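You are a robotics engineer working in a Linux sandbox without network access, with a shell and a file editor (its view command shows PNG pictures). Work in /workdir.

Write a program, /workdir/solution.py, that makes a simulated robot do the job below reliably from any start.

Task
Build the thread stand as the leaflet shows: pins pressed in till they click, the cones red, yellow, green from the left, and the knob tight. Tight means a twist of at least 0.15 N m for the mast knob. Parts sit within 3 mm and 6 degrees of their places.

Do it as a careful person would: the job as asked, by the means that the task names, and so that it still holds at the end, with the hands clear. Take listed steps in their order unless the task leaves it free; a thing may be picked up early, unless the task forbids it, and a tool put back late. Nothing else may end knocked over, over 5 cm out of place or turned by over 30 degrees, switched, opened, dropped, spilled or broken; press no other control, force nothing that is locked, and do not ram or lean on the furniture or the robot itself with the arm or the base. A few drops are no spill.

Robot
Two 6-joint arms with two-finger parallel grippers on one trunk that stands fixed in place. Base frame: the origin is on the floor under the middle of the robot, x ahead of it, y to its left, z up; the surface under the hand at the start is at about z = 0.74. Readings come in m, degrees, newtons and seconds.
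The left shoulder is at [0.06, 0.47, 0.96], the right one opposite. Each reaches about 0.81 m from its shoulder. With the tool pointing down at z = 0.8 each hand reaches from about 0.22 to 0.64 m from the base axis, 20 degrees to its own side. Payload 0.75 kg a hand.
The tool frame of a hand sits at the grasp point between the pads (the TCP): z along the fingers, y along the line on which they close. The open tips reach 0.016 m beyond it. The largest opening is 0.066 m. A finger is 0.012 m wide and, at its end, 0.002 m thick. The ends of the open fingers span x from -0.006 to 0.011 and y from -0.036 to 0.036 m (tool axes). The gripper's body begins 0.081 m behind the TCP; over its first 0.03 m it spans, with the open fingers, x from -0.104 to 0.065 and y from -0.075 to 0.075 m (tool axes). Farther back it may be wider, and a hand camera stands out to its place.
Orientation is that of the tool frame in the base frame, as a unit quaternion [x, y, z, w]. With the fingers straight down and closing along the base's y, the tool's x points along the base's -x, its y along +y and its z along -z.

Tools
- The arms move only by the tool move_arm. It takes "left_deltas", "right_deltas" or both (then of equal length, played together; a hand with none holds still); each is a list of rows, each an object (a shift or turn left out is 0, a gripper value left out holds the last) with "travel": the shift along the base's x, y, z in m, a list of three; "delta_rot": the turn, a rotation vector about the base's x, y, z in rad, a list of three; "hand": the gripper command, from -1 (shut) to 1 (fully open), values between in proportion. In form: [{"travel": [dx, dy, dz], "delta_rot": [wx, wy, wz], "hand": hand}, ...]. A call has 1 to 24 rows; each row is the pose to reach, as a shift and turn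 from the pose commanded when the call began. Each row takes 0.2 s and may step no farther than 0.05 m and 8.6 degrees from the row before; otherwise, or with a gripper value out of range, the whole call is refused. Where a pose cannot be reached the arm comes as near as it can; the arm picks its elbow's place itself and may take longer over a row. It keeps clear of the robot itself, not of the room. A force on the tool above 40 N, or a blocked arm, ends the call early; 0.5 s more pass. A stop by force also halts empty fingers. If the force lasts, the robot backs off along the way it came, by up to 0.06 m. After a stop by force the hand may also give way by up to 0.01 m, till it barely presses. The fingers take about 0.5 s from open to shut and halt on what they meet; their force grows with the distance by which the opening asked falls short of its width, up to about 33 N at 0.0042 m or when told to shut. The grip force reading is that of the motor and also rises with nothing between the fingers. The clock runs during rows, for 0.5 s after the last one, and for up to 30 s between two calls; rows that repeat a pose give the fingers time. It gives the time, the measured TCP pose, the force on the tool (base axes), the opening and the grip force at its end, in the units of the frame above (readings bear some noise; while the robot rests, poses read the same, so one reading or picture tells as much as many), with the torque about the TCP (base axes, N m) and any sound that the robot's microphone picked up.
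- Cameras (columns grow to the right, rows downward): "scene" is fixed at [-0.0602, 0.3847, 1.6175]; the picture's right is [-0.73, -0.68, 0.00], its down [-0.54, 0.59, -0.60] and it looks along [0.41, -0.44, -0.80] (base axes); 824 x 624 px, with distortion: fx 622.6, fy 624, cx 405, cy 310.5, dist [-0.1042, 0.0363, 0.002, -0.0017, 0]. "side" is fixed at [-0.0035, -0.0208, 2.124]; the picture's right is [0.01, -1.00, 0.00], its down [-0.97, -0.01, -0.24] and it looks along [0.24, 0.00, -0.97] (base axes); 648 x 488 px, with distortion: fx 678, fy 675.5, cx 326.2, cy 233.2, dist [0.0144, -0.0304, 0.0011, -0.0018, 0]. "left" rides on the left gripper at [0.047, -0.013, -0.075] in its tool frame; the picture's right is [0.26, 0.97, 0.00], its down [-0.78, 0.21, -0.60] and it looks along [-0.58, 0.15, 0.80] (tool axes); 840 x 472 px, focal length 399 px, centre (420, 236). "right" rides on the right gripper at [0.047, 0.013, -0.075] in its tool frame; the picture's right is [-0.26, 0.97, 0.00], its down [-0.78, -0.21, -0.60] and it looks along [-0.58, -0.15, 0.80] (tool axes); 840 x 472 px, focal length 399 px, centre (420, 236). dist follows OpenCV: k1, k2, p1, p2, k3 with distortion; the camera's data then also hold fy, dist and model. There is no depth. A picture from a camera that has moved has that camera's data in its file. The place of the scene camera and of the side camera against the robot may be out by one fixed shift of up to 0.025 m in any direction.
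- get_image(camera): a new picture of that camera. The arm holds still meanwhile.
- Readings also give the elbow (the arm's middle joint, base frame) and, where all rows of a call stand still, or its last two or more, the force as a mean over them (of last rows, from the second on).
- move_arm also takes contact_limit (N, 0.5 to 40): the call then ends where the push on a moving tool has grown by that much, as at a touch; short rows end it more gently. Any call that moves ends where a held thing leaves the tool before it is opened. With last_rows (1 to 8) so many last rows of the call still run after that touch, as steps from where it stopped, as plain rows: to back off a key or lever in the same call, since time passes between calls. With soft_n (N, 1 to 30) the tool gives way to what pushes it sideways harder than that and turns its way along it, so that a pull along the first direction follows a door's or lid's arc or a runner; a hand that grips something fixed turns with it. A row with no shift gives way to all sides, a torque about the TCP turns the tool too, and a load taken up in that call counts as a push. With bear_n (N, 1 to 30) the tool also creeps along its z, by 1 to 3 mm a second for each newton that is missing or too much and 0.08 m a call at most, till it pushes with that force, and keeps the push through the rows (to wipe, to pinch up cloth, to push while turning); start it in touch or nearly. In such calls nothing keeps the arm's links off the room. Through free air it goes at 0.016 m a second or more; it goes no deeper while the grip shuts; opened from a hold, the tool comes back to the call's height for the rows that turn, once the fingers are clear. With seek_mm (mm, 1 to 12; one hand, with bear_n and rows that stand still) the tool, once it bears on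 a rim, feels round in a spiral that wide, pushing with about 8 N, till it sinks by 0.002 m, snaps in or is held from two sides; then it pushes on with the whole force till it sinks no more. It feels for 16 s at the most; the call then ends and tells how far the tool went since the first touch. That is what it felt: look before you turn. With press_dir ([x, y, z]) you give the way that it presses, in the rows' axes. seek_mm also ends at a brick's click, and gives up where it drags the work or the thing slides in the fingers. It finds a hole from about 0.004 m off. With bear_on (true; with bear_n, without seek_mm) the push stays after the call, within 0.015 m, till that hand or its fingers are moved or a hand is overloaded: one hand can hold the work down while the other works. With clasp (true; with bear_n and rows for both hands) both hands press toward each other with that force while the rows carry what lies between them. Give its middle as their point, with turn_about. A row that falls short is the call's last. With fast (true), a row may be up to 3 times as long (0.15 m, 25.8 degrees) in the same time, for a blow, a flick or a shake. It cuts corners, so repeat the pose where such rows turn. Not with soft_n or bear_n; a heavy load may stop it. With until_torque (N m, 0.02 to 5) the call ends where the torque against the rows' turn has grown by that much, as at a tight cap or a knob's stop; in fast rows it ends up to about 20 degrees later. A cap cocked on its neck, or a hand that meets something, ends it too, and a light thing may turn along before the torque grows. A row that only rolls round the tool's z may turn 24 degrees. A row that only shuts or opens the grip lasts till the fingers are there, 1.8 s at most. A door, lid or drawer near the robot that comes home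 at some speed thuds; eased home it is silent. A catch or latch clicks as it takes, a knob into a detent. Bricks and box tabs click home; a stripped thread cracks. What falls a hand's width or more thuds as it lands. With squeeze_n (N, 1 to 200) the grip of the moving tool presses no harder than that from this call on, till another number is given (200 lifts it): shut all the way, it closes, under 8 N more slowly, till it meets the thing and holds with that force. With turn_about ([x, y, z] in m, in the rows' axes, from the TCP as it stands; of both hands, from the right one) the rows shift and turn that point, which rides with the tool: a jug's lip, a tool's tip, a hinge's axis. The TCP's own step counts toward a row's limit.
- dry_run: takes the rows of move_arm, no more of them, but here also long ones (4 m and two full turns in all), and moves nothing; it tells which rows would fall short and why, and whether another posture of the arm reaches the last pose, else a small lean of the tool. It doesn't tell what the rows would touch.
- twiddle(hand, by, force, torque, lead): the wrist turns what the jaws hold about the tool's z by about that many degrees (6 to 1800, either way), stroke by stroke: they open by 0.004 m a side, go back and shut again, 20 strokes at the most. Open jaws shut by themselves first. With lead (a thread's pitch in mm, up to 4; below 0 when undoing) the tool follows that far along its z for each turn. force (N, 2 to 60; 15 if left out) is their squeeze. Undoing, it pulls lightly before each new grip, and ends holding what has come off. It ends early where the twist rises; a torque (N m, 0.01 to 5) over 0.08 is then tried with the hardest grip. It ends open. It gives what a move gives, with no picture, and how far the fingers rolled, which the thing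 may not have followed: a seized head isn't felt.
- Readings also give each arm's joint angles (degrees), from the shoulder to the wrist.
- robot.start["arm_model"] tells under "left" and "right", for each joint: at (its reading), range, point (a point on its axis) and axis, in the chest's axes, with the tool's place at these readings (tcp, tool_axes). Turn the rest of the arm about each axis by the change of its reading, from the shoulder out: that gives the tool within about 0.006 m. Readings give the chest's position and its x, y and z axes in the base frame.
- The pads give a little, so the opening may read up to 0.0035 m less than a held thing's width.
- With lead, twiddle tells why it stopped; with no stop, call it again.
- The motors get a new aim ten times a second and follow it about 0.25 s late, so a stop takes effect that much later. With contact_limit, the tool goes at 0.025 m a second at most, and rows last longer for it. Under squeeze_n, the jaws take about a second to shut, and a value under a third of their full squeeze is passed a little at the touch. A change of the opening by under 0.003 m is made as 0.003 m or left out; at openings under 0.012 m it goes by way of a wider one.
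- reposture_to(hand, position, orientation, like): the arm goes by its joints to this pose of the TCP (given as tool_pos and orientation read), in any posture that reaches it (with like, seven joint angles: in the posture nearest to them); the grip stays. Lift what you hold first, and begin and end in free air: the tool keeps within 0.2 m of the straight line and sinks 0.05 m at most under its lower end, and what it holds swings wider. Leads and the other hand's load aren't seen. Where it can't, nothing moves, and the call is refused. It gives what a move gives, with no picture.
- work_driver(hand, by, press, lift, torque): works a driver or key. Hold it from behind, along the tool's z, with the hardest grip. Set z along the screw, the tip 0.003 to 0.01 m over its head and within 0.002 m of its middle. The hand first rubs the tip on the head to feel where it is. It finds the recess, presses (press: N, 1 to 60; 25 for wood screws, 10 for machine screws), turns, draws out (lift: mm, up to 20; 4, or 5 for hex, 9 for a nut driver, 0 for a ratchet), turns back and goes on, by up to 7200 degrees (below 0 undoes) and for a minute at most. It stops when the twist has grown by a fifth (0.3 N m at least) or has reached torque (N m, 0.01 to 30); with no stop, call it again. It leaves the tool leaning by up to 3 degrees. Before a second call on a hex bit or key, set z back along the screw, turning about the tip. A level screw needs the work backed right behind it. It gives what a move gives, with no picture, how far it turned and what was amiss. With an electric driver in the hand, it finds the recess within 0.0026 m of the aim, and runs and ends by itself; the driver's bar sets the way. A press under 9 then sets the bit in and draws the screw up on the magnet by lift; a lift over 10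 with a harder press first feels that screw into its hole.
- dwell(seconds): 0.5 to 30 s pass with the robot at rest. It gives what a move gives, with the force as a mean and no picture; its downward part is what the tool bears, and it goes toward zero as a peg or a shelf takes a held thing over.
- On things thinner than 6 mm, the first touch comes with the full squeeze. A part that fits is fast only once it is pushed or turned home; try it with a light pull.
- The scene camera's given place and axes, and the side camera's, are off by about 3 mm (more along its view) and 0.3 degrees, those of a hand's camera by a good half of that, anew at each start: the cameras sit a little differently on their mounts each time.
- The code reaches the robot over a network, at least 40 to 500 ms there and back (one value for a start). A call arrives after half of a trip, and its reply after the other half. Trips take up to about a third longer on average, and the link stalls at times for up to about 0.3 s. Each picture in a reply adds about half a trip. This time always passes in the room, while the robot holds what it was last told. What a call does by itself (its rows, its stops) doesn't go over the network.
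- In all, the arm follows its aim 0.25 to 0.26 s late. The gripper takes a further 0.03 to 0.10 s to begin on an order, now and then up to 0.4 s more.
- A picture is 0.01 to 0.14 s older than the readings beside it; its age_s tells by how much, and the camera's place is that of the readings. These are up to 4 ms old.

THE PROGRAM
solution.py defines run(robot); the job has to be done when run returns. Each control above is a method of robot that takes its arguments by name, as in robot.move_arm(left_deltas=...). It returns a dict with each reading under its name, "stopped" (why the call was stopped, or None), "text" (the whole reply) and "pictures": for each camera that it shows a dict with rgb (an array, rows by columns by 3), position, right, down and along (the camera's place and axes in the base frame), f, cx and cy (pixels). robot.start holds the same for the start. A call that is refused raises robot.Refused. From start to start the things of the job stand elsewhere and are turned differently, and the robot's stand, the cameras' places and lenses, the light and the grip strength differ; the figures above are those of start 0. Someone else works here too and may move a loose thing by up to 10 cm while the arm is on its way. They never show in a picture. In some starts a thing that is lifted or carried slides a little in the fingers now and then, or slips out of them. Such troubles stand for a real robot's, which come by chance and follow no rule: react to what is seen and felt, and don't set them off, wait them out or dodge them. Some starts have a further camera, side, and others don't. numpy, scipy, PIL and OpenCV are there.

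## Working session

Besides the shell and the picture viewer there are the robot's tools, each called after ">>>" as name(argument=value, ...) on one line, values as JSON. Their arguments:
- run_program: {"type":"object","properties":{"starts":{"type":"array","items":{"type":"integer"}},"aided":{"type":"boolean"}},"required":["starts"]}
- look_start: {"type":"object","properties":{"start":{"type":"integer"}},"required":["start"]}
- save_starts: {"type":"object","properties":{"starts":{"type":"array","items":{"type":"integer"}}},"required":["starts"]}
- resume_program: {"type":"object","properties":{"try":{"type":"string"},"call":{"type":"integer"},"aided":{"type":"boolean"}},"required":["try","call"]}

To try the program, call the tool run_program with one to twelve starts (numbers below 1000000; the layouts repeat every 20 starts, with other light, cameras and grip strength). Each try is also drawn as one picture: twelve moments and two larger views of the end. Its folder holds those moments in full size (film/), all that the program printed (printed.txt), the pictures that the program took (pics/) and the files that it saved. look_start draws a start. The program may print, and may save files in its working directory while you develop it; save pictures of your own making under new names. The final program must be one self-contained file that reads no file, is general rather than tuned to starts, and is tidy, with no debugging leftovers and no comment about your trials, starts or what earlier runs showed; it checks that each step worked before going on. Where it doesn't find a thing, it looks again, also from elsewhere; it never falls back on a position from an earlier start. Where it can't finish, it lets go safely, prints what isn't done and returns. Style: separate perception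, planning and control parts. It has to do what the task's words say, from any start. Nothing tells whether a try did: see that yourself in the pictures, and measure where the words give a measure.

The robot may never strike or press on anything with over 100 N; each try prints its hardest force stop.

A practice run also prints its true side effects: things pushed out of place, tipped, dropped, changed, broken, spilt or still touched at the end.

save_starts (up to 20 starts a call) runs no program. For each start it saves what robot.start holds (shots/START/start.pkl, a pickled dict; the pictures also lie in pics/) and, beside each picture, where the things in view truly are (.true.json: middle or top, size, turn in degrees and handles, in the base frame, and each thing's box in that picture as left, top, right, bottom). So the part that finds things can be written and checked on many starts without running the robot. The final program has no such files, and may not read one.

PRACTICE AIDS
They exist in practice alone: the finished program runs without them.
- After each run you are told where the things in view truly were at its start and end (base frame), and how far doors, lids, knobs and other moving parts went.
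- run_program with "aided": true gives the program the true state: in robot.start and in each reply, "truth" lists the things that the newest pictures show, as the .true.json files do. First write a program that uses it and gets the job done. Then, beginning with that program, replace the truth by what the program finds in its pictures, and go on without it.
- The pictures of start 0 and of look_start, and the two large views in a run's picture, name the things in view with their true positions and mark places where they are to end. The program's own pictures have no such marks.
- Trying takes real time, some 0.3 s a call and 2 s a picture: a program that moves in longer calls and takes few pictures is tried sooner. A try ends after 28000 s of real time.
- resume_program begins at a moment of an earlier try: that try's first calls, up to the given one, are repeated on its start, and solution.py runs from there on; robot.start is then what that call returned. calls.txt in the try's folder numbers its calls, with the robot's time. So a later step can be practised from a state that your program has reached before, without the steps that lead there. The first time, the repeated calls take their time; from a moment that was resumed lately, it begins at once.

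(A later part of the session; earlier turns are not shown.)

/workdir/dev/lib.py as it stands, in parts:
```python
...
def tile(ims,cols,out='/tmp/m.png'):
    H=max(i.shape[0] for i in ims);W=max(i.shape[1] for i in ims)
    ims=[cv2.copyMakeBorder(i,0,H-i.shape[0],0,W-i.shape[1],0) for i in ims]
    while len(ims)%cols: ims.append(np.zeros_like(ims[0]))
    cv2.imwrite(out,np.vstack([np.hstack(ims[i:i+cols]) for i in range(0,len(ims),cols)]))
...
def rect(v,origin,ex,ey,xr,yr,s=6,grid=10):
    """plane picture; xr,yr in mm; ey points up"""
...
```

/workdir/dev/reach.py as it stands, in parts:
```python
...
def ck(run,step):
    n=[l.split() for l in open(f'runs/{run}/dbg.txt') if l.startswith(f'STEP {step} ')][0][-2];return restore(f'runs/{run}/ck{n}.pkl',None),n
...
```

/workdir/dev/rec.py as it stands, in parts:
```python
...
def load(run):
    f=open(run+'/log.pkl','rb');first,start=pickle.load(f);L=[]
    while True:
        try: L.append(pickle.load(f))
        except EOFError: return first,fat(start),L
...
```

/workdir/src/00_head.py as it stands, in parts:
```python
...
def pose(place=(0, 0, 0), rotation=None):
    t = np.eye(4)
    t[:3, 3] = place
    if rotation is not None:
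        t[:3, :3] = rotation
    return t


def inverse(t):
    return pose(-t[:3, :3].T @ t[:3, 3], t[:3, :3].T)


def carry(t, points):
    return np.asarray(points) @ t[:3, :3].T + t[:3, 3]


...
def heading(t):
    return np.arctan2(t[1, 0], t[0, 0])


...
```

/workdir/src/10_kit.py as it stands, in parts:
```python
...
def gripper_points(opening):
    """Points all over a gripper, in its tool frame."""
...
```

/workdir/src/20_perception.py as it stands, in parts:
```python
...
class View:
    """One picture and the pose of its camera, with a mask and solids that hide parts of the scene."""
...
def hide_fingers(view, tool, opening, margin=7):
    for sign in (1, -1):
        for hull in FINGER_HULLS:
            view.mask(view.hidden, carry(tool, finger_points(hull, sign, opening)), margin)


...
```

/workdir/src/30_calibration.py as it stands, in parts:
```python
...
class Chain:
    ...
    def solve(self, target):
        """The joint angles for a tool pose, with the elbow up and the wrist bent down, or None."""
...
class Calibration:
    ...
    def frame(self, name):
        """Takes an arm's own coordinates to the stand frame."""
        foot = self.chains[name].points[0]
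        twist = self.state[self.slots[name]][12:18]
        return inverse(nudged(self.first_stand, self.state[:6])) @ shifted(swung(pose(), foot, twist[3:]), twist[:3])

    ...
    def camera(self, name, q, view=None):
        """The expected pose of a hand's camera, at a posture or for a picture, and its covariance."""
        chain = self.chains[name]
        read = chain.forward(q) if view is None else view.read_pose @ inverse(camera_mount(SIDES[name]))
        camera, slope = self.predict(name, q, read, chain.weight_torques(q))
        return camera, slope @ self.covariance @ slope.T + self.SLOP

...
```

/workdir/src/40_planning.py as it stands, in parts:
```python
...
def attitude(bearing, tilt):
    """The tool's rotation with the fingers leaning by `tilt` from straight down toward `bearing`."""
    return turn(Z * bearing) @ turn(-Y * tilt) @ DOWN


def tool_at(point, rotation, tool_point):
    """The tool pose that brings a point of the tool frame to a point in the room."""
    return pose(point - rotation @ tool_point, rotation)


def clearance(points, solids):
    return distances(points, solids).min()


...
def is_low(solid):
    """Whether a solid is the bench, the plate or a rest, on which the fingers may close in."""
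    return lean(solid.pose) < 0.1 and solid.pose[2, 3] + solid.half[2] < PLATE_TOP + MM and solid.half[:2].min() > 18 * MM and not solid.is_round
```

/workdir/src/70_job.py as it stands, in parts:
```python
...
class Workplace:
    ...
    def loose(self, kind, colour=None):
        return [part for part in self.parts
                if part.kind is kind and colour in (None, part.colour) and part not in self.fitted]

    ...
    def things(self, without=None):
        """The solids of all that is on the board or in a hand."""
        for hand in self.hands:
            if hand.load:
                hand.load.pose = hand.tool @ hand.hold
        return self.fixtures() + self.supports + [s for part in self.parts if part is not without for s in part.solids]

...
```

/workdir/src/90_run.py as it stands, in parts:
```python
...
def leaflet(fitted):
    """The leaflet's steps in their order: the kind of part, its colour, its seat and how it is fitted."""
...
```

```bash
cd /workdir; cat src/20_perception.py
```

```text
# ==================================================================================================
# Perception: pictures, and fitting shapes to their edges
# ==================================================================================================

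# A set of sampled edges. Going outward over them, the named channel of the picture rises
# (sign 1), falls (-1) or just changes (0).
Trace = namedtuple("Trace", "edges channel sign")
Fit = namedtuple("Fit", "pose information found expected")

# Each colour is a list of soft limits (tone, value that rules it out, value that allows it). The
# tones are the logarithms of red over green, blue over green and brightness, less those of wood.
RED, BLUE, BRIGHT = range(3)
USUAL_WOOD = (0.1, -0.22, 5.2)
GREY = [(BLUE, 0.07, 0.17), (RED, -0.24, -0.17), (RED, 0.06, -0.01)]
COLOURS = {"grey": GREY,
           "white": GREY + [(BRIGHT, -0.1, 0.12)],
           "dark": [(BLUE, 0.0, 0.1), (RED, -0.28, -0.2), (RED, 0.15, 0.05), (BRIGHT, -0.3, -0.55)],
           "black": [(BRIGHT, -1.0, -1.5), (RED, 0.8, 0.6), (RED, -0.45, -0.3)],
           "red": [(RED, 0.6, 0.85)],
           "green": [(RED, -0.35, -0.55), (BLUE, 0.05, -0.1)],
           "yellow": [(BLUE, -0.55, -0.8), (RED, 0.3, 0.2)],
           "orange": [(RED, 0.12, 0.22), (RED, 0.85, 0.7), (BLUE, -0.12, -0.28)]}


class View:
    """One picture and the pose of its camera, with a mask and solids that hide parts of the scene."""

    def __init__(self, picture):
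        self.rgb = picture["rgb"].astype(np.float32)
        self.size = np.array(self.rgb.shape[1::-1])
        self.focal = np.array([picture["f"], picture.get("fy", picture["f"])])
        self.centre = np.array([picture["cx"], picture["cy"]]) - 0.5
        self.distortion = np.asarray(picture.get("dist", np.zeros(5)), float)
        axes = np.array([picture["right"], picture["down"], picture["along"]]).T
        self.read_pose = pose(picture["position"], Rotation.from_matrix(axes).as_matrix())
        self.pose = self.read_pose
        self.hidden = np.zeros(self.rgb.shape[:2], np.uint8)
        self.taken = np.zeros_like(self.hidden)           # the pixels of parts that have been recognised
        self.screens, self.arm_screens = [], []
        self.is_placed = False
        self.channels = {"colour": self.rgb}

    @property
    def eye(self):
        return self.pose[:3, 3]

    def channel(self, name):
        """The picture as one quantity; the colour ratios do not depend on shading."""
        if name not in self.channels:
            r, g, b = cv2.split(cv2.GaussianBlur(self.rgb, (0, 0), 0.7) + 10)
            self.channels["light"] = 60 * np.log((r + g + b) / 3 + 10)
            self.channels["blue"] = 400 * np.clip((b - r) / (b + r), -0.2, 0.12)
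        return self.channels[name]

    def likeness(self, colour):
        """How much each pixel is of a colour, from 0 to 1, judged against the board's wood."""
        if "tones" not in self.channels:
            r, g, b = cv2.split(np.log(cv2.GaussianBlur(self.rgb, (0, 0), 0.8) + 8))
            tones = np.dstack([r - g, b - g, (r + g + b) / 3])
            board = surface_points(box([-0.15, -0.39, MM], [0.16, 0.39, MM]), 10 * MM)
            board = board[(np.abs(board[:, :2]) > PLATE_HALF).any(1)]
            pixels = np.rint(self.project(board[self.sees(board)])).astype(int)
            wood = np.median(tones[pixels[:, 1], pixels[:, 0]], axis=0) if len(pixels) > 20 else USUAL_WOOD
            self.channels["tones"] = tones - np.float32(wood)
        tones = self.channels["tones"]
        return np.prod([np.clip((tones[..., tone] - no) / (yes - no), 0, 1) for tone, no, yes in COLOURS[colour]], 0)

    def project(self, points):
        local = (np.asarray(points) - self.eye) @ self.pose[:3, :3]
        flat = local[..., :2] / np.maximum(local[..., 2:], 2 * MM)
        if self.distortion.any():
            k1, k2, p1, p2, k3 = self.distortion
            x, y = flat[..., 0], flat[..., 1]
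            rr = np.minimum(x * x + y * y, 1.2)
            gain = 1 + rr * (k1 + rr * (k2 + rr * k3))
            flat = np.stack([x * gain + 2 * p1 * x * y + p2 * (rr + 2 * x * x),
                             y * gain + 2 * p2 * x * y + p1 * (rr + 2 * y * y)], -1)
        return flat * self.focal + self.centre

    def rays(self, pixels):
        flat = (np.asarray(pixels, float).reshape(-1, 1, 2) - self.centre) / self.focal
        flat = cv2.undistortPoints(flat, np.eye(3), self.distortion)[:, 0]
        return unit(np.c_[flat, np.ones(len(flat))] @ self.pose[:3, :3].T)

    def on_level(self, pixels, height):
        """Where the rays through some pixels meet a level plane."""
        rays = self.rays(pixels)
        return self.eye + rays * ((height - self.eye[2]) / np.minimum(rays[:, 2:], -1e-3))

    def shows(self, pixels):
        """Which pixels lie inside the picture and are not masked."""
        inside = ((pixels > 2) & (pixels < self.size - 3)).all(-1)
        at = np.clip(np.rint(pixels), 0, self.size - 1).astype(int)
        return inside & (self.hidden[at[..., 1], at[..., 0]] == 0)

    def sees(self, points):
        """Which points are in the picture and in plain sight."""
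        ahead = (points - self.eye) @ self.pose[:3, 2] > 10 * MM
        return ahead & self.shows(self.project(points)) & ~blocked(self.eye, points, self.screens)

    def sample(self, image, pixels):
        at = np.asarray(pixels, np.float32)
        return cv2.remap(image, at[..., 0], at[..., 1], cv2.INTER_LINEAR,
                         borderMode=cv2.BORDER_REPLICATE)

    def mask(self, mask, points, margin):
        """Marks in a mask the convex body spanned by some points."""
        ahead = points[(points - self.eye) @ self.pose[:3, 2] > 4 * MM]
        if len(ahead) >= 3:
            hull = cv2.convexHull(np.clip(self.project(ahead), -9000, 9000).astype(np.int32))
            cv2.fillConvexPoly(mask, hull, 1)
            cv2.polylines(mask, [hull], True, 1, 2 * margin)

    def normals(self, edges, t):
        """The pixels of sampled edges at the pose t, and their outward normals in the picture."""
        at = self.project(carry(t, edges[:, :3]))
        along = unit(self.project(carry(t, edges[:, :3] + 1e-4 * edges[:, 3:6])) - at)
        outward = self.project(carry(t, edges[:, :3] + 1e-4 * edges[:, 6:])) - at
        normal = along[:, ::-1] * [1, -1]
        return at, normal * np.where((normal * outward).sum(1) < 0, -1, 1)[:, None]


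def match_edges(view, trace, t, reach):
    """Looks across each sampled edge for the step in the picture that belongs to it.

    Returns the model points, pixels and normals of the matches, and how many were in sight.
    """
    edges = trace.edges[view.sees(carry(t, trace.edges[:, :3]))]
    if not len(edges):
        return np.empty((0, 3)), np.empty((0, 2)), np.empty((0, 2)), 0
    at, normal = view.normals(edges, t)
    offsets = np.arange(-reach - 1.5, reach + 1.6, 0.5)
    across = at[:, None] + offsets[:, None] * normal[:, None]
    along = (normal[:, ::-1] * [1, -1])[:, None]
    profile = sum(view.sample(view.channel(trace.channel), across + s * along) for s in (-1, 0, 1)) / 3
    step, offsets = profile[:, 4:] - profile[:, :-4], offsets[2:-2]
    if step.ndim == 3:
        step = np.linalg.norm(step, axis=2) / 1.7
    else:
        step = step * trace.sign if trace.sign else np.abs(step)
    before, here, after = step[:, :-2], step[:, 1:-1], step[:, 2:]
    score = np.where((here >= before) & (here >= after) & (here > 5), here, 0)
    best = np.argmax(score * np.exp(-0.5 * (offsets[1:-1] / reach) ** 2), axis=1)
    pick = np.arange(len(at)), best
    bend = np.minimum(before[pick] - 2 * here[pick] + after[pick], -1e-6)
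    pixels = at + normal * (offsets[best + 1] + 0.25 * (before[pick] - after[pick]) / bend)[:, None]
    good = (score[pick] > 0) & view.shows(pixels)
    return edges[good, :3], pixels[good], normal[good], len(edges)


def fit_shape(views, shape, guess, covariance, reaches, start=None):
    """Fits the pose of a rigid shape to one or more views, with a prior about `guess`.

    shape(eye) lists the traces seen from a point in the shape's own frame. The edges are
    looked for within each of the `reaches` (pixels) in turn.
    """
    t = guess if start is None else start
    prior = np.linalg.inv(covariance)
    for reach in reaches:
        matches = [(view, match_edges(view, trace, t, reach)) for view in views
                   for trace in shape(carry(inverse(t), view.eye))]
        scale = max(reach / 3, 0.8)
        for _ in range(4):
            misses, slopes = [np.empty(0)], [np.empty((0, 6))]
            for view, (points, pixels, normals, _) in matches:
                points = carry(t, points)
                at = view.project(points)
                slope = np.stack([((view.project(points + 1e-5 * axis) - at) * normals).sum(1) / 1e-5
                                  for axis in (X, Y, Z)], 1)
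                misses.append(((at - pixels) * normals).sum(1))
                slopes.append(np.hstack([slope, np.cross(points - t[:3, 3], slope)]))
            miss, slope = np.concatenate(misses), np.vstack(slopes)
            weight = 1 / (1 + (miss / scale) ** 2) ** 2 / scale ** 2
            information = slope.T @ (slope * weight[:, None])
            t = nudged(t, -np.linalg.solve(information + prior,
                                           slope.T @ (weight * miss) + prior @ gap(t, guess)))
    return Fit(t, information, int((np.abs(miss) < 1.2).sum()), sum(m[3] for _, m in matches))


def best_shift(view, traces, poses, span, stride=2):
    """Slides a shape's outline over the picture, at each of some poses, to where it fits best.

    Returns the best of the poses, the shift in pixels and the mean edge strength there.
    """
    gradients = {}
    for name in {trace.channel for trace in traces}:
        smooth = cv2.GaussianBlur(view.channel(name), (0, 0), stride)
        gradient = np.stack([cv2.Sobel(smooth, cv2.CV_32F, 1, 0), cv2.Sobel(smooth, cv2.CV_32F, 0, 1)], -1)
        gradient *= ((view.hidden == 0) / (np.linalg.norm(gradient, axis=2) + 20))[..., None]
        gradients[name] = np.pad(gradient, ((1, 1), (1, 1), (0, 0)))
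    steps = np.arange(-span, span + 1, stride)
    shifts = np.stack(np.meshgrid(steps, steps), -1).reshape(-1, 2)
    results = []
    for t in poses:
        score, count = np.zeros(len(shifts)), 1
        for trace in traces:
            at, normal = view.normals(trace.edges, t)
            near = ((at > -span) & (at < view.size + span)).all(1)
            cell = np.clip(np.rint(at[near]).astype(int) + shifts[:, None] + 1, 0, view.size + 1)
            rise = (gradients[trace.channel][cell[..., 1], cell[..., 0]] * normal[near]).sum(2)
            score += (rise * trace.sign if trace.sign else np.abs(rise)).sum(1)
            count += view.shows(at).sum()
        results.append((score.max(), t, shifts[score.argmax()], count))
    score, t, shift, count = max(results, key=lambda result: result[0])
    return t, shift, score / count


# ---- the fingers, and the landmarks that place a camera -------------------------------------------

def finger_shape(opening, channel):
    edges = [line(*finger_points(edge, sign, opening), outward, count) for sign in (1, -1)
             for edge, outward, count in zip(FINGER_EDGES, (-sign * Y, -sign * Y, Z), (16, 6, 14))]
    return lambda eye: [Trace(np.vstack(edges), channel, int(channel == "light"))]


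def find_mount(view, side, opening):
    """The true pose of a hand's camera in the tool frame, from the fingers in its picture."""
    view.pose = camera_mount(side)
    to_tool = lever(-view.eye)
    covariance = to_tool @ spread(1.2, 0.17) @ to_tool.T
    traces = finger_shape(opening, "light")(view.eye)
    _, shift, _ = best_shift(view, traces, [pose()], 24)
    sideways = view.pose[:3, :2] @ (shift / view.focal) * norm(TIP - view.eye)
    rough = fit_shape([view], finger_shape(opening, "light"), pose(), covariance, (8, 5, 3), pose(sideways))
    fit = fit_shape([view], finger_shape(opening, "colour"), pose(), covariance, (2, 2), rough.pose)
    if fit.found < 0.6 * fit.expected:
        return Fit(view.pose, np.linalg.inv(spread(1.2, 0.17)), 0, fit.expected)
    return fit._replace(pose=inverse(fit.pose) @ view.pose,
                        information=to_tool.T @ (fit.information / 4 + np.linalg.inv(covariance)) @ to_tool)


def hide_fingers(view, tool, opening, margin=7):
    for sign in (1, -1):
        for hull in FINGER_HULLS:
            view.mask(view.hidden, carry(tool, finger_points(hull, sign, opening)), margin)


def find_plate(view):
    """Roughly where the stand seems to be in a picture: a blue rectangle with wood around it."""
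    cell = 4 * MM
    x, y = np.meshgrid(np.arange(-0.35, 0.35, cell), np.arange(-0.45, 0.45, cell))
    ground = np.stack([x, y, np.full_like(x, PLATE_TOP)], -1)
    pixels = view.project(ground)
    seen = view.shows(pixels)
    blue = view.sample(view.channel("blue"), pixels)
    if seen.mean() < 0.1:
        return None
    blue = np.float32(np.tanh((blue - np.mean(np.percentile(blue[seen], [10, 90]))) / 15) * seen)
    around = np.stack(np.meshgrid(*[np.arange(-48, 49) * cell] * 2), -1)
    results = []
    for yaw in np.radians(np.arange(-24, 25, 4)):
        beyond = (np.abs(around @ turn(Z * yaw)[:2, :2]) - PLATE_HALF).max(-1)
        inside, border = beyond < 0, (beyond > 8 * MM) & (beyond < 40 * MM)
        score = cv2.filter2D(blue, -1, np.float32(inside / inside.sum() - border / border.sum()),
                             borderType=cv2.BORDER_CONSTANT)
        results.append((score.max(), ground.reshape(-1, 3)[score.argmax()], yaw))
    score, place, yaw = max(results, key=lambda result: result[0])
    return pose(place - PLATE_TOP * Z, turn(Z * yaw)) if score > 0.7 else None


def board_rim(eye):
    rim = np.vstack(rectangle(BOARD_MIDDLE, BOARD_HALF, 14 * MM))
    behind_leaflet = (rim[:, 6] > 0.5) & (np.abs(rim[:, 1]) < 0.24)
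    return rim[(facing(rim, eye) < 0) & ~behind_leaflet]


def rough_landmarks(eye, near_level=None):
    """The outlines of the blue plate on the wooden board, and of the board on the table.

    The plate's colour may end at the top or at the foot of a wall that faces the camera, so those
    edges are taken at `near_level`, or left out.
    """
    plate = np.vstack(rectangle(PLATE_TOP * Z, PLATE_HALF, 8 * MM))
    near = facing(plate, eye) > 0.05
    if near_level is None:
        plate = plate[~near]
    else:
        plate[near, 2] = near_level
    holes = np.vstack([ring(hole, HOLE_RADIUS, 8) for hole in HOLES])
    return [Trace(plate, "blue", -1), Trace(np.vstack([board_rim(eye), holes]), "blue", 1)]


def fine_landmarks(eye):
    """The sharp edges of the plate, its holes and its socket, and the rim of the board."""
    plate = np.vstack(rectangle(PLATE_TOP * Z, PLATE_HALF, 7 * MM))
    side = facing(plate, eye)
    edges = [plate[(side < 0) | (side > 0.12)], board_rim(eye)]
    edges += [ring(hole, HOLE_RADIUS, 10) for hole in HOLES]
    edges += rectangle(SOCKET, SOCKET_OUTER, 5 * MM) + rectangle(SOCKET, SOCKET_INNER, 5 * MM)
    return [Trace(np.vstack(edges), "colour", 0)]


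def find_camera(view, covariance):
    """Fits a camera's pose to the landmarks, given the covariance of its present pose.

    The fit's information matrix is that of a twist of the camera.
    """
    predicted = view.pose
    to_origin = lever(-view.eye)
    prior = to_origin @ covariance @ to_origin.T
    sigma = np.sqrt(np.diag(covariance))
    doubt = view.focal[0] * (sigma[3:].max() + sigma[:3].max() / max(view.eye[2], 0.1))
    seen = find_plate(view) if doubt > 12 else None
    fits = []
    for reaches, level in (((), None), ((12, 8, 5), None), ((24, 16, 10, 5), PLATE_TOP), ((24, 16, 10, 5), 0.0)):
        rough = pose() if seen is None else seen
        if reaches:
            rough = fit_shape([view], lambda eye: rough_landmarks(eye, level), pose(), prior, reaches, rough).pose
        fits.append(fit_shape([view], fine_landmarks, pose(), prior, (6, 4, 2.5, 2), rough))
        if fits[-1].found > 0.9 * fits[-1].expected:
            break
    best = max(fits, key=lambda fit: fit.found)
    # A much weaker prior leaves the picture's own word, which is what the calibration needs.
    fit = fit_shape([view], fine_landmarks, best.pose, 100 * prior, (2,))
    return fit._replace(pose=inverse(fit.pose) @ predicted,
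                        information=to_origin.T @ fit.information @ to_origin)


# ---- the parts ------------------------------------------------------------------------------------

def part_shape(kind):
    def shape(eye):
        edges = np.vstack(kind.edges(eye))
        hidden = blocked(eye, edges[:, :3], kind.solids, -2.6 * MM if kind.solids[0].is_round else -0.4 * MM)
        return [Trace(edges[~hidden], "colour", 0)]
    return shape


def fit_part(views, kind, guess, covariance, reaches=(9, 6, 4, 2.5, 2), start=None):
    """Fits a part's pose near a guess; the turn of a round part about its axis is left alone."""
    if not kind.repeat:
        free = np.eye(6)
        free[3:, 3:] -= 0.999 * np.outer(guess[:3, 2], guess[:3, 2])
        covariance = free @ covariance @ free
    return fit_shape(views, part_shape(kind), guess, covariance, reaches, start)


def spot(views, kind, stance, count):
    """The likeliest places for a part to rest, by the colours on level cuts through it."""
    cell = 2 * MM
    x, y = np.meshgrid(np.arange(-0.19, 0.23, cell), np.arange(-0.44, 0.44, cell))
    solids = placed(kind.solids, stance.pose)
    steps = int(np.linalg.norm(np.vstack([surface_points(s, 0.05) for s in solids])[:, :2], axis=1).max() / cell) + 8
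    around = np.stack(np.meshgrid(*[np.arange(-steps, steps + 1) * cell] * 2, [0.0]), -1).reshape(-1, 3)
    oblong = kind is GUIDE or 0.1 < lean(stance.pose) < 3
    yaws = np.radians(np.arange(0, 360 if oblong else 1, 5))
    scores = np.zeros((len(yaws), *x.shape), np.float32)
    for height, colour, bordered in stance.cuts:
        level = np.stack([x, y, np.full_like(x, height * MM)], -1)
        total, weight = np.zeros(x.shape, np.float32), np.full(x.shape, 0.2, np.float32)
        for view in views:
            pixels = view.project(level)
            seen = view.shows(pixels) & (view.sample(view.taken, pixels) == 0)
            seen = seen * np.minimum(0.3 / np.linalg.norm(level - view.eye, axis=2), 1.2) ** 3
            total += view.sample(view.likeness(colour), pixels) * seen
            weight += seen
        cut = [s for s in solids if distances(s.pose[None, :3, 3] * [1, 1, 0] + height * MM * Z, [s])[0] < 0]
        for score, yaw in zip(scores, yaws):
            beyond = distances(around @ turn(Z * yaw) + height * MM * Z, cut).reshape(2 * steps + 1, -1)
            inside, border = beyond < 0, (beyond > 4 * MM) & (beyond < 14 * MM)
            score += cv2.filter2D(total / weight, -1, np.float32(inside / inside.sum() - bordered * border / border.sum()),
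                                  borderType=cv2.BORDER_CONSTANT) / len(stance.cuts)
    on_board = (np.abs(np.dstack([x, y]) - BOARD_MIDDLE[:2]) < BOARD_HALF).all(2)
    best, turns = scores.max(0) * on_board, yaws[scores.argmax(0)]
    places = []
    while len(places) < count and best.max() > 0.2:
        at = np.unravel_index(best.argmax(), best.shape)
        places.append(pose([x[at], y[at], 0], turn(Z * turns[at])))
        best[np.hypot(x - x[at], y - y[at]) < 12 * MM] = 0
    return places


def match(fit):
    """How well a fit is borne out: the share of its edges that were found, less for few edges."""
    return fit.found / (fit.expected + 12)


def fit_near(views, kind, guess, covariance):
    """Fits a part from its guessed pose and from others around that; the more, the worse it goes."""
    starts = np.random.default_rng(0).normal(size=(30, 6)) @ np.linalg.cholesky(covariance).T
    best = fit_part(views, kind, guess, covariance, (12, 8, 5, 3, 2))
    for tried, twist in enumerate(starts):
        if match(best) > 0.85 - 0.01 * tried:
            break
        best = max(best, fit_part(views, kind, guess, covariance, start=nudged(guess, 1.3 * twist)), key=match)
    return best


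def fit_resting(views, kind, guess, shift=5):
    """Fits a part that rests on something level, trying the turns that its colours cannot tell."""
    guesses = [guess]
    if kind is HOLDER:
        guesses = [guess @ pose(rotation=turn(Z * angle)) for angle in np.radians([0, 15, 30])]
    elif kind is MAST and lean(guess) > 1:
        guesses.append(swung(guess, carry(guess, MAST_LENGTH / 2 * Z), Z * np.pi))
    return max((fit_part(views, kind, t, spread([shift, shift, 0.4], [0.3, 0.3, 6])) for t in guesses), key=match)
```

```bash
cd /workdir; cat src/30_calibration.py; cat dev/lib.py dev/sol.py dev/exp.py dev/ed.py dev/reach.py dev/rec.py
```

```text
# ==================================================================================================
# Arm model and calibration
# ==================================================================================================

JOINTS = [0, 1, 3, 4, 5, 6]               # the robot lists a seventh joint that does not move
SIDES = {"left": 1, "right": -1}


class Chain:
    """The kinematics of one arm in the robot's base frame; at zero angles it points straight up."""

    def __init__(self, start, name):
        model = start["arm_model"][name]
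        chest = np.array(start["chest position"])
        self.points = np.array(model["point"])[JOINTS] + chest
        self.axes = unit(np.array(model["axis"])[JOINTS])
        self.tool = pose(model["tcp"] + chest,
                         Rotation.from_matrix(np.transpose(model["tool_axes"])).as_matrix())
        tool, axes, points = self.frames(-np.radians(model["at"])[JOINTS])
        points[:, 1], points[3:, 0] = points[0, 1], points[2, 0]          # takes out the rounding
        self.axes, self.points = np.round(axes), points
        self.tool = pose([*points[5, :2], tool[2, 3]], np.round(tool[:3, :3]))

    def frames(self, q):
        """The tool's pose, and each joint's axis and a point on it."""
        rotation, shift = np.eye(3), np.zeros(3)
        axes, points = np.empty((6, 3)), np.empty((6, 3))
        for i in range(6):
            axes[i], points[i] = rotation @ self.axes[i], rotation @ self.points[i] + shift
            rotation = rotation @ turn(self.axes[i] * q[i])
            shift = points[i] - rotation @ self.points[i]
        return pose(shift, rotation) @ self.tool, axes, points

    def forward(self, q):
        return self.frames(q)[0]

    def slope(self, q, point=(0, 0, 0)):
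        """The twist of a point on the tool for a unit turn of each joint, in columns."""
        tool, axes, points = self.frames(q)
        return np.hstack([np.cross(axes, carry(tool, point) - points), axes]).T

    def solve(self, target):
        """The joint angles for a tool pose, with the elbow up and the wrist bent down, or None."""
        shoulder, elbow, wrist = self.points[[1, 2, 4]]
        moved = target @ inverse(self.tool)
        reach = carry(moved, wrist) - shoulder
        upper, fore = norm(elbow - shoulder), norm(wrist - elbow)
        cosine = (reach @ reach - upper ** 2 - fore ** 2) / (2 * upper * fore)
        if abs(cosine) >= 1:
            return None
        bend, crook = np.arccos(cosine), np.arctan2(*(elbow - shoulder)[[0, 2]])
        bearing = np.arctan2(reach[1], reach[0])
        pitch = np.arctan2(norm(reach[:2]), reach[2]) - np.arctan2(fore * np.sin(bend), upper + fore * cosine)
        r = turn(-Y * (pitch + bend)) @ turn(-Z * bearing) @ moved[:3, :3]
        q = [bearing, pitch - crook, bend + crook, np.arctan2(r[1, 2], r[0, 2]),
             np.arccos(np.clip(r[2, 2], -1, 1)), np.arctan2(r[2, 1], -r[2, 0])]
        return q * np.sign(self.axes.sum(1))

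    def weight_torques(self, q):
        """Roughly the torque of the arm's own weight about each joint, in N m."""
        tool, axes, points = self.frames(q)
        masses = [(8, 1, (points[1] + points[2]) / 2), (6, 2, (points[2] + points[4]) / 2),
                  (9, 5, carry(tool, [-0.015, 0, -0.11]))]
        return sum(np.cross(at - points, -weight * Z) * (np.arange(6) <= joint)[:, None] * axes
                   for weight, joint, at in masses).sum(1)


Sighting = namedtuple("Sighting", "name q torques read seen information")


class Calibration:
    """Learns from the hand cameras how the arms' readings relate to true poses in the stand frame.

    The unknowns are a twist of the stand and, for each arm, its joints' offsets, their give under
    the arm's weight, a twist of its foot and one of its camera's mount.
    """

    ARM_SPREAD = np.r_[np.full(6, 2.5 * DEG), np.full(6, 0.1 * DEG), np.full(3, 2 * MM), np.full(3, 0.1 * DEG)]
    SLOP = spread(0.3, 0.06)              # what the model leaves unexplained at any one pose

    def __init__(self, chains, mounts, stand):
        self.chains, self.first_mounts, self.first_stand = chains, mounts, stand
        self.slots = {name: slice(6 + 24 * i, 30 + 24 * i) for i, name in enumerate(SIDES)}
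        self.prior = block_diag(np.linalg.inv(spread([20, 20, 2], [0.1, 0.1, 2])),
                                *[block_diag(np.diag(self.ARM_SPREAD ** -2), mounts[name].information)
                                  for name in SIDES])
        self.state = np.zeros(len(self.prior))
        self.covariance = np.linalg.inv(self.prior)
        self.sightings = []

    def frame(self, name):
        """Takes an arm's own coordinates to the stand frame."""
        foot = self.chains[name].points[0]
        twist = self.state[self.slots[name]][12:18]
        return inverse(nudged(self.first_stand, self.state[:6])) @ shifted(swung(pose(), foot, twist[3:]), twist[:3])

    def mount(self, name):
        """The pose of a hand's camera in its tool frame."""
        return nudged(self.first_mounts[name].pose, self.state[self.slots[name]][18:])

    def bend(self, name, torques):
        """How far the true joint angles lie from the read ones."""
        arm = self.state[self.slots[name]]
        return arm[:6] + arm[6:12] * torques

    def predict(self, name, q, read, torques):
        """The true pose of a hand's camera from the tool's read pose, and its slope by the unknowns."""
        chain, frame = self.chains[name], self.frame(name)
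        tool, axes, points = chain.frames(q + self.bend(name, torques))
        tool = frame @ tool @ inverse(chain.forward(q)) @ read
        camera = tool @ self.mount(name)
        axes, points = axes @ frame[:3, :3].T, carry(frame, points)
        joints = np.hstack([np.cross(axes, camera[:3, 3] - points), axes]).T
        slope = np.zeros((6, len(self.state)))
        slope[:, :6] = -lever(camera[:3, 3])
        slope[:, self.slots[name]] = np.hstack([joints, joints * torques, lever(camera[:3, 3] - points[0]),
                                                np.kron(np.eye(2), tool[:3, :3])])
        return camera, slope

    def camera(self, name, q, view=None):
        """The expected pose of a hand's camera, at a posture or for a picture, and its covariance."""
        chain = self.chains[name]
        read = chain.forward(q) if view is None else view.read_pose @ inverse(camera_mount(SIDES[name]))
        camera, slope = self.predict(name, q, read, chain.weight_torques(q))
        return camera, slope @ self.covariance @ slope.T + self.SLOP

    def add(self, name, q, view, fit):
        """Takes in a measured camera pose and solves anew for all the unknowns."""
        information = np.linalg.inv(np.linalg.inv(fit.information + 1e-3 * np.eye(6)) + self.SLOP)
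        self.sightings.append(Sighting(name, q, self.chains[name].weight_torques(q),
                                       view.read_pose @ inverse(camera_mount(SIDES[name])), fit.pose, information))
        for _ in range(3 if len(self.sightings) < 16 else 1):
            normal, pull = self.prior, -self.prior @ self.state
            for s in self.sightings:
                camera, slope = self.predict(s.name, s.q, s.read, s.torques)
                miss = gap(s.seen, camera)
                trust = 1 if s is self.sightings[-1] else 1 / (1 + miss @ s.information @ miss / 40)
                normal = normal + trust * slope.T @ s.information @ slope
                pull = pull + trust * slope.T @ s.information @ miss
            self.covariance = np.linalg.inv(normal)
            self.state = self.state + self.covariance @ pull
import glob,pickle,sys
for _f in sorted(glob.glob('/workdir/src/*.py')): exec(compile(open(_f).read(),_f,'exec'))
np.set_printoptions(precision=2,suppress=True,linewidth=200)
def draw(view,items,scale=1,mask=True):
    """items: (edges or points, pose, colour)"""
    im=np.uint8(view.rgb[:,:,::-1]).copy()
    if mask:
        cs,_=cv2.findContours(view.hidden,cv2.RETR_LIST,cv2.CHAIN_APPROX_NONE);cv2.drawContours(im,cs,-1,(0,255,255),1)
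    if scale!=1: im=cv2.resize(im,None,fx=scale,fy=scale,interpolation=cv2.INTER_CUBIC)
    for e,t,c in items:
        if len(e)==0: continue
        for u in view.project(carry(t,np.asarray(e)[:,:3])):
            if np.abs(u).max()<5000: cv2.circle(im,tuple(np.int32(np.rint((u+.5)*scale-.5))),1,c,-1)
    return im
def tile(ims,cols,out='/tmp/m.png'):
    H=max(i.shape[0] for i in ims);W=max(i.shape[1] for i in ims)
    ims=[cv2.copyMakeBorder(i,0,H-i.shape[0],0,W-i.shape[1],0) for i in ims]
    while len(ims)%cols: ims.append(np.zeros_like(ims[0]))
    cv2.imwrite(out,np.vstack([np.hstack(ims[i:i+cols]) for i in range(0,len(ims),cols)]))
def up(im): return cv2.rotate(im,cv2.ROTATE_180)
def cviews(run):
    V,T=pickle.load(open('/workdir/'+run+'/cv.pkl','rb'));out=[]
    for n,d in V:
        v=View.__new__(View);v.__dict__=d;v.rgb=np.float32(v.rgb);v.channels={"colour":v.rgb};v.screens=[];v.name=n;out.append(v)
    D={(t['name'],tuple(t['centre'])):t for tt in T if tt for t in tt}
    b=np.array([k[1] for k in D if k[0]=='stand base'][0]);b[2]=.749
    return out,[(k[0],np.array(k[1])-b,t) for k,t in D.items()]
def rect(v,origin,ex,ey,xr,yr,s=6,grid=10):
    """plane picture; xr,yr in mm; ey points up"""
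    xs=np.arange(xr[0],xr[1],1/s);ys=np.arange(yr[1],yr[0],-1/s);a,b=np.meshgrid(xs,ys)
    P=origin+(a[...,None]*ex+b[...,None]*ey)*MM;u=np.float32(v.project(P))
    im=np.uint8(np.clip(cv2.remap(v.rgb,u[...,0],u[...,1],cv2.INTER_CUBIC),0,255))[:,:,::-1].copy()
    if grid:
        for x in range(int(np.ceil(xr[0]/grid))*grid,xr[1],grid):
            for y in range(int(np.ceil(yr[0]/grid))*grid,yr[1],grid):
                cv2.circle(im,(int((x-xr[0])*s),int((yr[1]-y)*s)),2 if x and y else 3,(255,0,0) if x and y else (255,0,255),-1)
    return im
_shown=[0]
def show(views,kind,t):
    """saves crops of the views with the fitted outline"""
    ims=[]
    for v in views:
        e=part_shape(kind)(carry(inverse(t),v.eye))[0].edges
        if not len(e): continue
        u=v.project(carry(t,e[:,:3]));s=v.sees(carry(t,e[:,:3]))
        im=draw(v,[(e[s],t,(0,0,255)),(e[~s],t,(255,128,0))],2,False)
        lo=np.clip(2*u.min(0)-70,0,2*v.size-80).astype(int);hi=np.clip(2*u.max(0)+70,lo+80,2*v.size).astype(int)
        c=up(im[lo[1]:hi[1],lo[0]:hi[0]]);k=min(400/c.shape[0],500/c.shape[1]);ims.append(cv2.resize(c,None,fx=k,fy=k,interpolation=cv2.INTER_AREA))
    if ims and 'runs' in os.getcwd(): _shown[0]+=1;tile(ims,len(ims),'s%03d.jpg'%_shown[0]);return 's%03d'%_shown[0]
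import os
def dbg(*a):
    if 'runs' in os.getcwd():
        with open('dbg.txt','a') as f: print(*a,file=f)
    else: print(*a)
TRUE_NAMES={'pin':'spool pin','holder':'cone holder','cone':'serger cone','mast':'square mast','thread guide':'thread guide','knob':'mast knob'}
def tload(h,kind=None):
    kind=kind or (h.load and h.load.kind)
    r=h.link.reading;T=[t for t in r.get('truth',[]) if kind and t['name']==TRUE_NAMES[kind.name]]
    if not T: return ''
    t=min(T,key=lambda t:norm(np.array(t['centre'])-r[h.name+'_tool_pos']));return (t['centre'],t.get('tilt'),t.get('yaw'))
def checkpoint(w):
    import sol
    if 'runs' in os.getcwd() and hasattr(w.link.robot,'n'): sol.Pk(open(f'ck{w.link.robot.n}.pkl','wb')).dump(w)
exec(open('/workdir/dev/lib.py').read())
import rec,os,time
KINDS={k.name:k for k in(PIN,HOLDER,CONE,MAST,GUIDE,KNOB)}
class Pk(pickle.Pickler):
    def persistent_id(s,o): return o.name if isinstance(o,Kind) else 'robot' if isinstance(o,(rec.Recorder,rec.Replayer)) else None
def save(obj,robot):
    if isinstance(robot,rec.Recorder): Pk(open(f'ck{robot.n}.pkl','wb')).dump(obj);print('[ck %d]'%robot.n)
def restore(path,robot):
    u=pickle.Unpickler(open(path,'rb'));u.persistent_load=lambda k:robot if k=='robot' else KINDS[k];return u.load()
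def resume(robot):
    """dev/resume.txt: run and call"""
    a=open('/workdir/dev/resume.txt').read().split()
    if robot.start['time_s']==0 if 'time_s' in robot.start else False: return rec.Recorder(robot),None
    r=rec.Recorder(robot,int(a[1]));return r,restore(f'/workdir/runs/{a[0]}/ck{a[1]}.pkl',r)
U6=np.r_[[MM]*3,[DEG]*3]
def truth(r,name,near=None):
    T=[t for t in r.get('truth',[]) if t['name']==name];return T
def tpin(r,name="spool pin",f=lambda t:abs(t["centre"][1])<.18 and t["centre"][0]>.33): return [(t["centre"],t.get("tilt")) for t in r.get("truth",[]) if t["name"]==name and f(t)][-1:]
import sys;sys.path.insert(0,'/workdir/dev')
import sol
from sol import *
def run(robot):
    robot,w=resume(robot)
    if w is None: return sol.run(robot)
    w.link.reading={**w.link.reading,**robot.start};build(w)
    for hand in w.hands: w.rest(hand)
def sub(path,a,b,n=1):
    path='/workdir/src/'+path if not path.startswith('/') else path
    s=open(path).read();assert s.count(a)>=1,(path,a);open(path,'w').write(s.replace(a,b) if n==0 else s.replace(a,b,n))
def between(path,a,b,new):
    """replaces from the start of a up to (not including) b"""
    path='/workdir/src/'+path
    s=open(path).read();i=s.index(a);j=s.index(b,i+len(a)) if b else len(s);open(path,'w').write(s[:i]+new+s[j:])
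import sys;sys.path.insert(0,'/workdir/dev')
from sol import *
def ck(run,step):
    n=[l.split() for l in open(f'runs/{run}/dbg.txt') if l.startswith(f'STEP {step} ')][0][-2];return restore(f'runs/{run}/ck{n}.pkl',None),n
if __name__=='__main__':
  for s in (1,2,10,11):
    w,n=ck(f'034_start{s}',10);kind,_,seat,_=list(islice(leaflet(w.fitted),10,11))[0];part=w.loose(GUIDE)[0];S=w.things(part);print('start',s,n)
    for h in w.hands:
      sg=SIDES[h.name]
      for nm,pt,b in (('bar16',(0,16*sg,4.5),-sg*90),('bar50',(0,50*sg,4.5),-sg*90),('bar70',(0,70*sg,4.5),-sg*90),('stem',(-24,0,4.5),0),('stem85',(-24,85*sg,4.5),0)):
        o=[]
        for tilt in (0,15,30,38,46,55,65):
            g=tool_at(np.array(pt)*MM,attitude(b*DEG,tilt*DEG),PINCH)
            p=best_posture(h.arm,[seat.pose@g],seat.moves,.038,S);k=best_posture(h.arm,[part.pose@g],lambda t:[shifted(t,LIFT*Z),backed(t)],.038,S)
            o.append(('%.1f'%p.cost if p else ' - ')+'/'+('%.1f'%k.cost if k else ' - '))
        print('  ',h.name[0],nm.ljust(7),'  '.join(o))
"""Development only: records calls, replays them offline, keeps checkpoints."""
import pickle,os,glob,json,time
import numpy as np,cv2
class Refused(Exception): pass
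def slim(r):
    r=dict(r)
    if r.get('pictures'): r['pictures']={c:{**p,'rgb':cv2.imencode('.png',p['rgb'],[cv2.IMWRITE_PNG_COMPRESSION,1])[1]} for c,p in r['pictures'].items()}
    return r
def fat(r):
    r=dict(r)
    if r.get('pictures'): r['pictures']={c:{**p,'rgb':cv2.imdecode(p['rgb'],1)} for c,p in r['pictures'].items()}
    return r
class Recorder:
    def __init__(s,robot,first=0):
        s.r=robot;s.start=robot.start;s.Refused=robot.Refused;s.n=first;s.f=open('log.pkl','wb');pickle.dump((first,slim(s.start)),s.f)
    def __getattr__(s,name):
        def call(**a):
            r=getattr(s.r,name)(**a);s.n+=1;pickle.dump((s.n,name,a,slim(r)),s.f);s.f.flush();s.last=r;return r
        return call
def load(run):
    f=open(run+'/log.pkl','rb');first,start=pickle.load(f);L=[]
    while True:
        try: L.append(pickle.load(f))
        except EOFError: return first,fat(start),L
class End(BaseException): pass
class Replayer:
    Refused=Refused
    def __init__(s,run,at=None):
        first,s.start,s.L=load(run);s.n=first if at is None else at;s.L={c[0]:c for c in s.L}
    def __getattr__(s,name):
        def call(**a):
            s.n+=1
            if s.n not in s.L: raise End('log ends')
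            _,nm,b,r=s.L[s.n]
            if nm!=name or a.keys()!=b.keys(): raise End(f'diverged at {s.n}: {name} {list(a)} vs {nm} {list(b)}')
            s.last=fat(r);return s.last
        return call
```

View /workdir/start0/pics/000_scene.png

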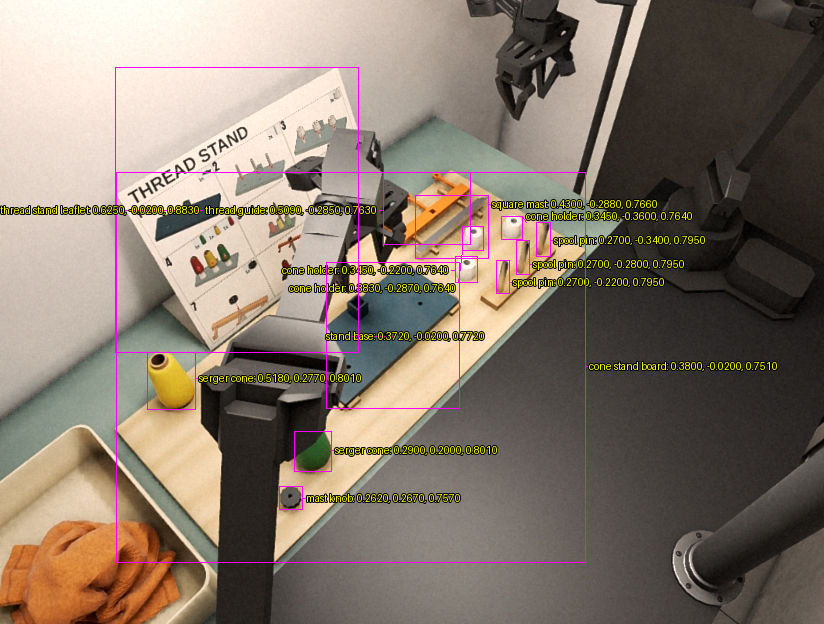

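```bash
cd /workdir; cat > dev/reach2.py <<'E'
import sys;sys.path.insert(0,'/workdir/dev')
from reach import *
for s in (1,2,10,11):
    w,n=ck(f'034_start{s}',10);kind,_,seat,_=list(islice(leaflet(w.fitted),10,11))[0];part=w.loose(GUIDE)[0];S=w.things(part);print('start',s,n,part.place/MM,heading(part.pose)/DEG)
    h=w.hands[1];sg=-1
    for nm,pt,b in (('bar16',(0,16*sg,4.5),-sg*90),('bar50',(0,50*sg,4.5),-sg*90)):
        for tilt in (0,15,30,46):
            g=tool_at(np.array(pt)*MM,attitude(b*DEG,tilt*DEG),PINCH);t=part.pose@g
            q=h.arm.chain.solve(inverse(h.arm.calibration.frame(h.name))@t)
            q2=h.arm.chain.solve(inverse(h.arm.calibration.frame(h.name))@seat.pose@g)
            P=carry(t,gripper_points(.038))
            print(nm,tilt,None if q is None else q/DEG,'low %.1f high %.1f'%(clearance(P,[x for x in S if is_low(x)])/MM,clearance(P,[x for x in S if not is_low(x)])/MM),None if q2 is None else q2/DEG)
print(json.dumps(w.link.reading.get('arm_model')) if 0 else '')
import pickle
st=pickle.load(open(glob.glob('shots/*/start.pkl')[0],'rb'));print(st['arm_model']['right']['range'])
E
python dev/reach2.py
```

```text
start 1 710 [ 107.96 -265.45   10.3 ] 179.8964529292597
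bar16 0 [ 30.72  40.41  85.2   -0.04  54.84 121.19] low 1.2 high 44.5 None
bar16 15 [ 35.98  46.29  75.   -12.91  68.72 132.14] low 0.0 high 36.4 [ 50.84  46.83  35.82   9.51  85.78 -38.3 ]
bar16 30 [ 40.35  54.76  62.33 -22.31  84.47 137.14] low -0.9 high 26.2 [ 47.28  34.63  61.73  22.42  62.55 -48.79]
bar16 46 [ 43.9   66.95  44.71 -31.75 102.55 136.89] low -1.4 high 13.8 [ 43.53  28.92  78.46  45.22  46.95 -70.06]
bar50 0 [ 34.04  43.45  79.2   -0.01  57.8  124.49] low 1.2 high 44.4 None
bar50 15 [ 38.91  50.25  67.07 -12.04  73.14 133.87] low 0.0 high 36.3 [ 48.55  37.8   52.26  10.13  78.86 -41.85]
bar50 30 [ 42.94  60.24  51.18 -21.25  90.62 137.23] low -0.9 high 26.1 [ 44.62  29.06  71.21  24.2   59.99 -53.31]
bar50 46 [ 46.21  79.38  19.24 -32.86 114.77 131.54] low -1.4 high 13.7 [ 40.49  24.6   85.65  48.03  47.08 -75.6 ]
start 2 791 [ 108.48 -265.4     9.89] -179.98720709210315
bar16 0 [ 32.89  54.97  56.26   0.18  68.88 121.95] low 1.2 high 44.5 None
bar16 15 [ 37.43  65.2   36.97 -11.84  87.05 128.11] low 0.0 high 36.5 None
bar16 30 None low -0.9 high 26.2 None
bar16 46 None low -1.4 high 13.8 [ 44.25  48.29  43.37  37.    59.74 -57.76]
bar50 0 [ 35.75  60.17  45.85   0.18  74.09 124.83] low 1.2 high 44.5 None
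bar50 15 None low 0.0 high 36.5 None
bar50 30 None low -0.9 high 26.2 [ 45.25  54.08  25.5   20.96  79.91 -45.87]
bar50 46 None low -1.4 high 13.8 [ 41.61  41.47  55.89  40.26  56.92 -64.35]
start 10 745 [ 108.49 -265.3    10.02] 179.9244741454195
bar16 0 [ 22.44  45.    76.02   0.22  59.38 112.46] low 1.2 high 43.7 None
bar16 15 [ 27.91  50.1   67.21 -13.76  70.77 123.45] low 0.0 high 35.7 [ 43.14  46.44  36.63  10.93  86.62 -45.91]
bar16 30 [ 32.58  57.97  55.59 -24.74  84.63 128.95] low -0.9 high 25.6 [ 39.04  35.66  60.01  24.98  66.37 -56.82]
bar16 46 [ 36.48  70.11  37.95 -35.83 101.32 128.67] low -1.4 high 13.3 [ 34.82  30.81  75.35  46.81  53.71 -76.51]
bar50 0 [ 25.87  47.57  70.9    0.25  61.92 115.88] low 1.2 high 43.7 None
bar50 15 [ 31.03  53.69  60.01 -13.    74.93 125.45] low 0.0 high 35.7 [ 40.5   38.49  51.13  11.52  80.71 -49.8 ]
bar50 30 [ 35.41  63.29  44.76 -23.75  90.74 129.09] low -0.9 high 25.6 [ 36.04  30.78  68.41  26.52  64.49 -61.45]
bar50 46 None low -1.4 high 13.2 [ 31.46  27.15  81.54  48.72  54.38 -81.48]
start 11 833 [ 108.38 -265.26   10.27] 179.85124301352622
bar16 0 [ 35.22  44.61  76.01   0.05  59.43 125.67] low 1.2 high 44.1 None
bar16 15 [ 39.93  51.91  62.84 -11.7   75.44 134.37] low 0.0 high 36.1 None
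bar16 30 [ 43.82  62.96  44.72 -20.97  94.03 136.85] low -0.9 high 25.8 [ 50.94  46.29  39.8   18.63  71.09 -41.34]
bar16 46 None low -1.4 high 13.4 [ 47.64  36.51  64.25  38.61  49.28 -60.09]
bar50 0 [ 38.19  48.48  68.34   0.06  63.23 128.65] low 1.2 high 44.0 None
bar50 15 [ 42.54  57.36  51.91 -10.98  81.28 135.69] low 0.0 high 35.9 None
bar50 30 [ 46.13  75.58  19.17 -20.99 106.92 134.3 ] low -0.9 high 25.7 [ 48.65  37.98  54.82  20.41  65.53 -46.08]
bar50 46 None low -1.4 high 13.3 [ 45.01  31.14  73.51  41.97  47.97 -66.05]

[[-175.0, 175.0], [-104.0, 70.0], [0.0, 0.0], [2.0, 178.0], [-175.0, 175.0], [-105.0, 126.0], [-175.0, 175.0]]
```

```bash
cd /workdir; ls runs/033_start0 runs/033_start0/film runs/034_start2 | head -80; ls runs/033_start0/pics | head; cat > dev/top.py <<'E'
import sys;sys.path.insert(0,'/workdir/dev')
from reach import *
w,n=ck('034_start2',10)
for s in w.supports: print(s.pose[:3,3]/MM,heading(s.pose)/DEG,s.half/MM)
E
python dev/top.py
```

```text
runs/033_start0:
calls.txt
film
film.png
log.pkl
printed.txt
solution.py

runs/033_start0/film:
00_1286s.png
01_1286s.png
02_1354s.png
03_1354s.png
04_1426s.png
05_1426s.png
06_1501s.png
07_1501s.png
08_1582s.png
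09_1582s.png
10_1638s.png
11_1638s.png

runs/034_start2:
calls.txt
ck124.pkl
ck202.pkl
ck273.pkl
ck355.pkl
ck44.pkl
ck451.pkl
ck501.pkl
ck557.pkl
ck672.pkl
ck732.pkl
ck791.pkl
dbg.txt
film
film.png
log.pkl
pics
printed.txt
s001.jpg
s002.jpg
s003.jpg
s004.jpg
s005.jpg
s006.jpg
s007.jpg
s008.jpg
s009.jpg
s010.jpg
s011.jpg
s012.jpg
s013.jpg
s014.jpg
s015.jpg
s016.jpg
s017.jpg
s018.jpg
s019.jpg
s020.jpg
s021.jpg
s022.jpg
s023.jpg
s024.jpg
s025.jpg
s026.jpg
s027.jpg
s028.jpg
s029.jpg
s030.jpg
s031.jpg
s032.jpg
s033.jpg
s034.jpg
s035.jpg
s036.jpg
s037.jpg
s038.jpg
s039.jpg
[ 108.48 -265.4     4.89] -89.98717131963308 [100.  30.   5.]
[  58.75 -268.89    4.07] -89.86963848370222 [100.  30.   5.]
[-101.79 -200.15    6.64] -7.441815914146584e-05 [20. 30.  7.]
[-102.02 -320.45    7.03] 2.7751404291145096e-05 [20. 30.  7.]
[-101.91 -260.29    6.89] -0.0002729826363033204 [20. 30.  7.]ls: cannot access 'runs/033_start0/pics': No such file or directory
```

View /workdir/runs/033_start0/film/11_1638s.png

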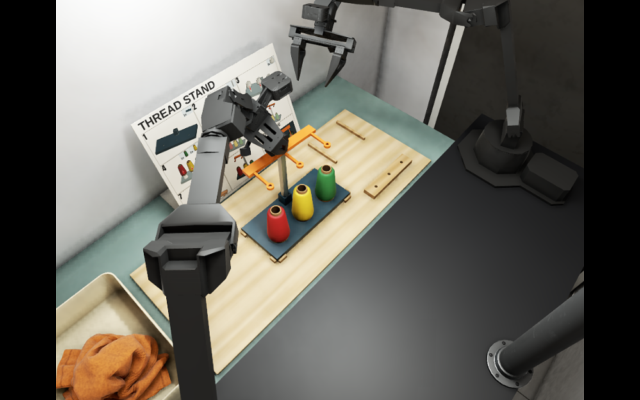

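```bash
cd /workdir; cat >> dev/reach.py <<'E'
def views_of(run,w,lo=0,hi=10**9):
    """placed views of a logged run, by the calibration of w"""
    first,start,L=rec.load('runs/'+run);out=[];last=start
    for n,name,a,r in L:
        if name=='get_image':
            if lo<=n<=hi:
                v=View(rec.fat(r)['pictures'][a['camera']]);w.link.reading=last;h=[h for h in w.hands if h.name==a['camera']][0]
                v.pose=w.calibration.camera(h.name,h.q,v)[0];hide_fingers(v,v.pose@inverse(h.arm.mount),h.opening);v.n=n;v.name=h.name;out.append(v)
        else: last=r
    return out
E
cat > dev/top.py <<'E'
import sys;sys.path.insert(0,'/workdir/dev')
from reach import *
w,n=ck('034_start2',10)
V=[v for v in views_of('034_start2',w,0,44) if v.name=='right'][-4:]
tile([rect(v,10*MM*Z,-Y,X,(120,410),(-165,185),2,20) for v in V[1:]],3)
E
python dev/top.py
```

```text
(no output)
```

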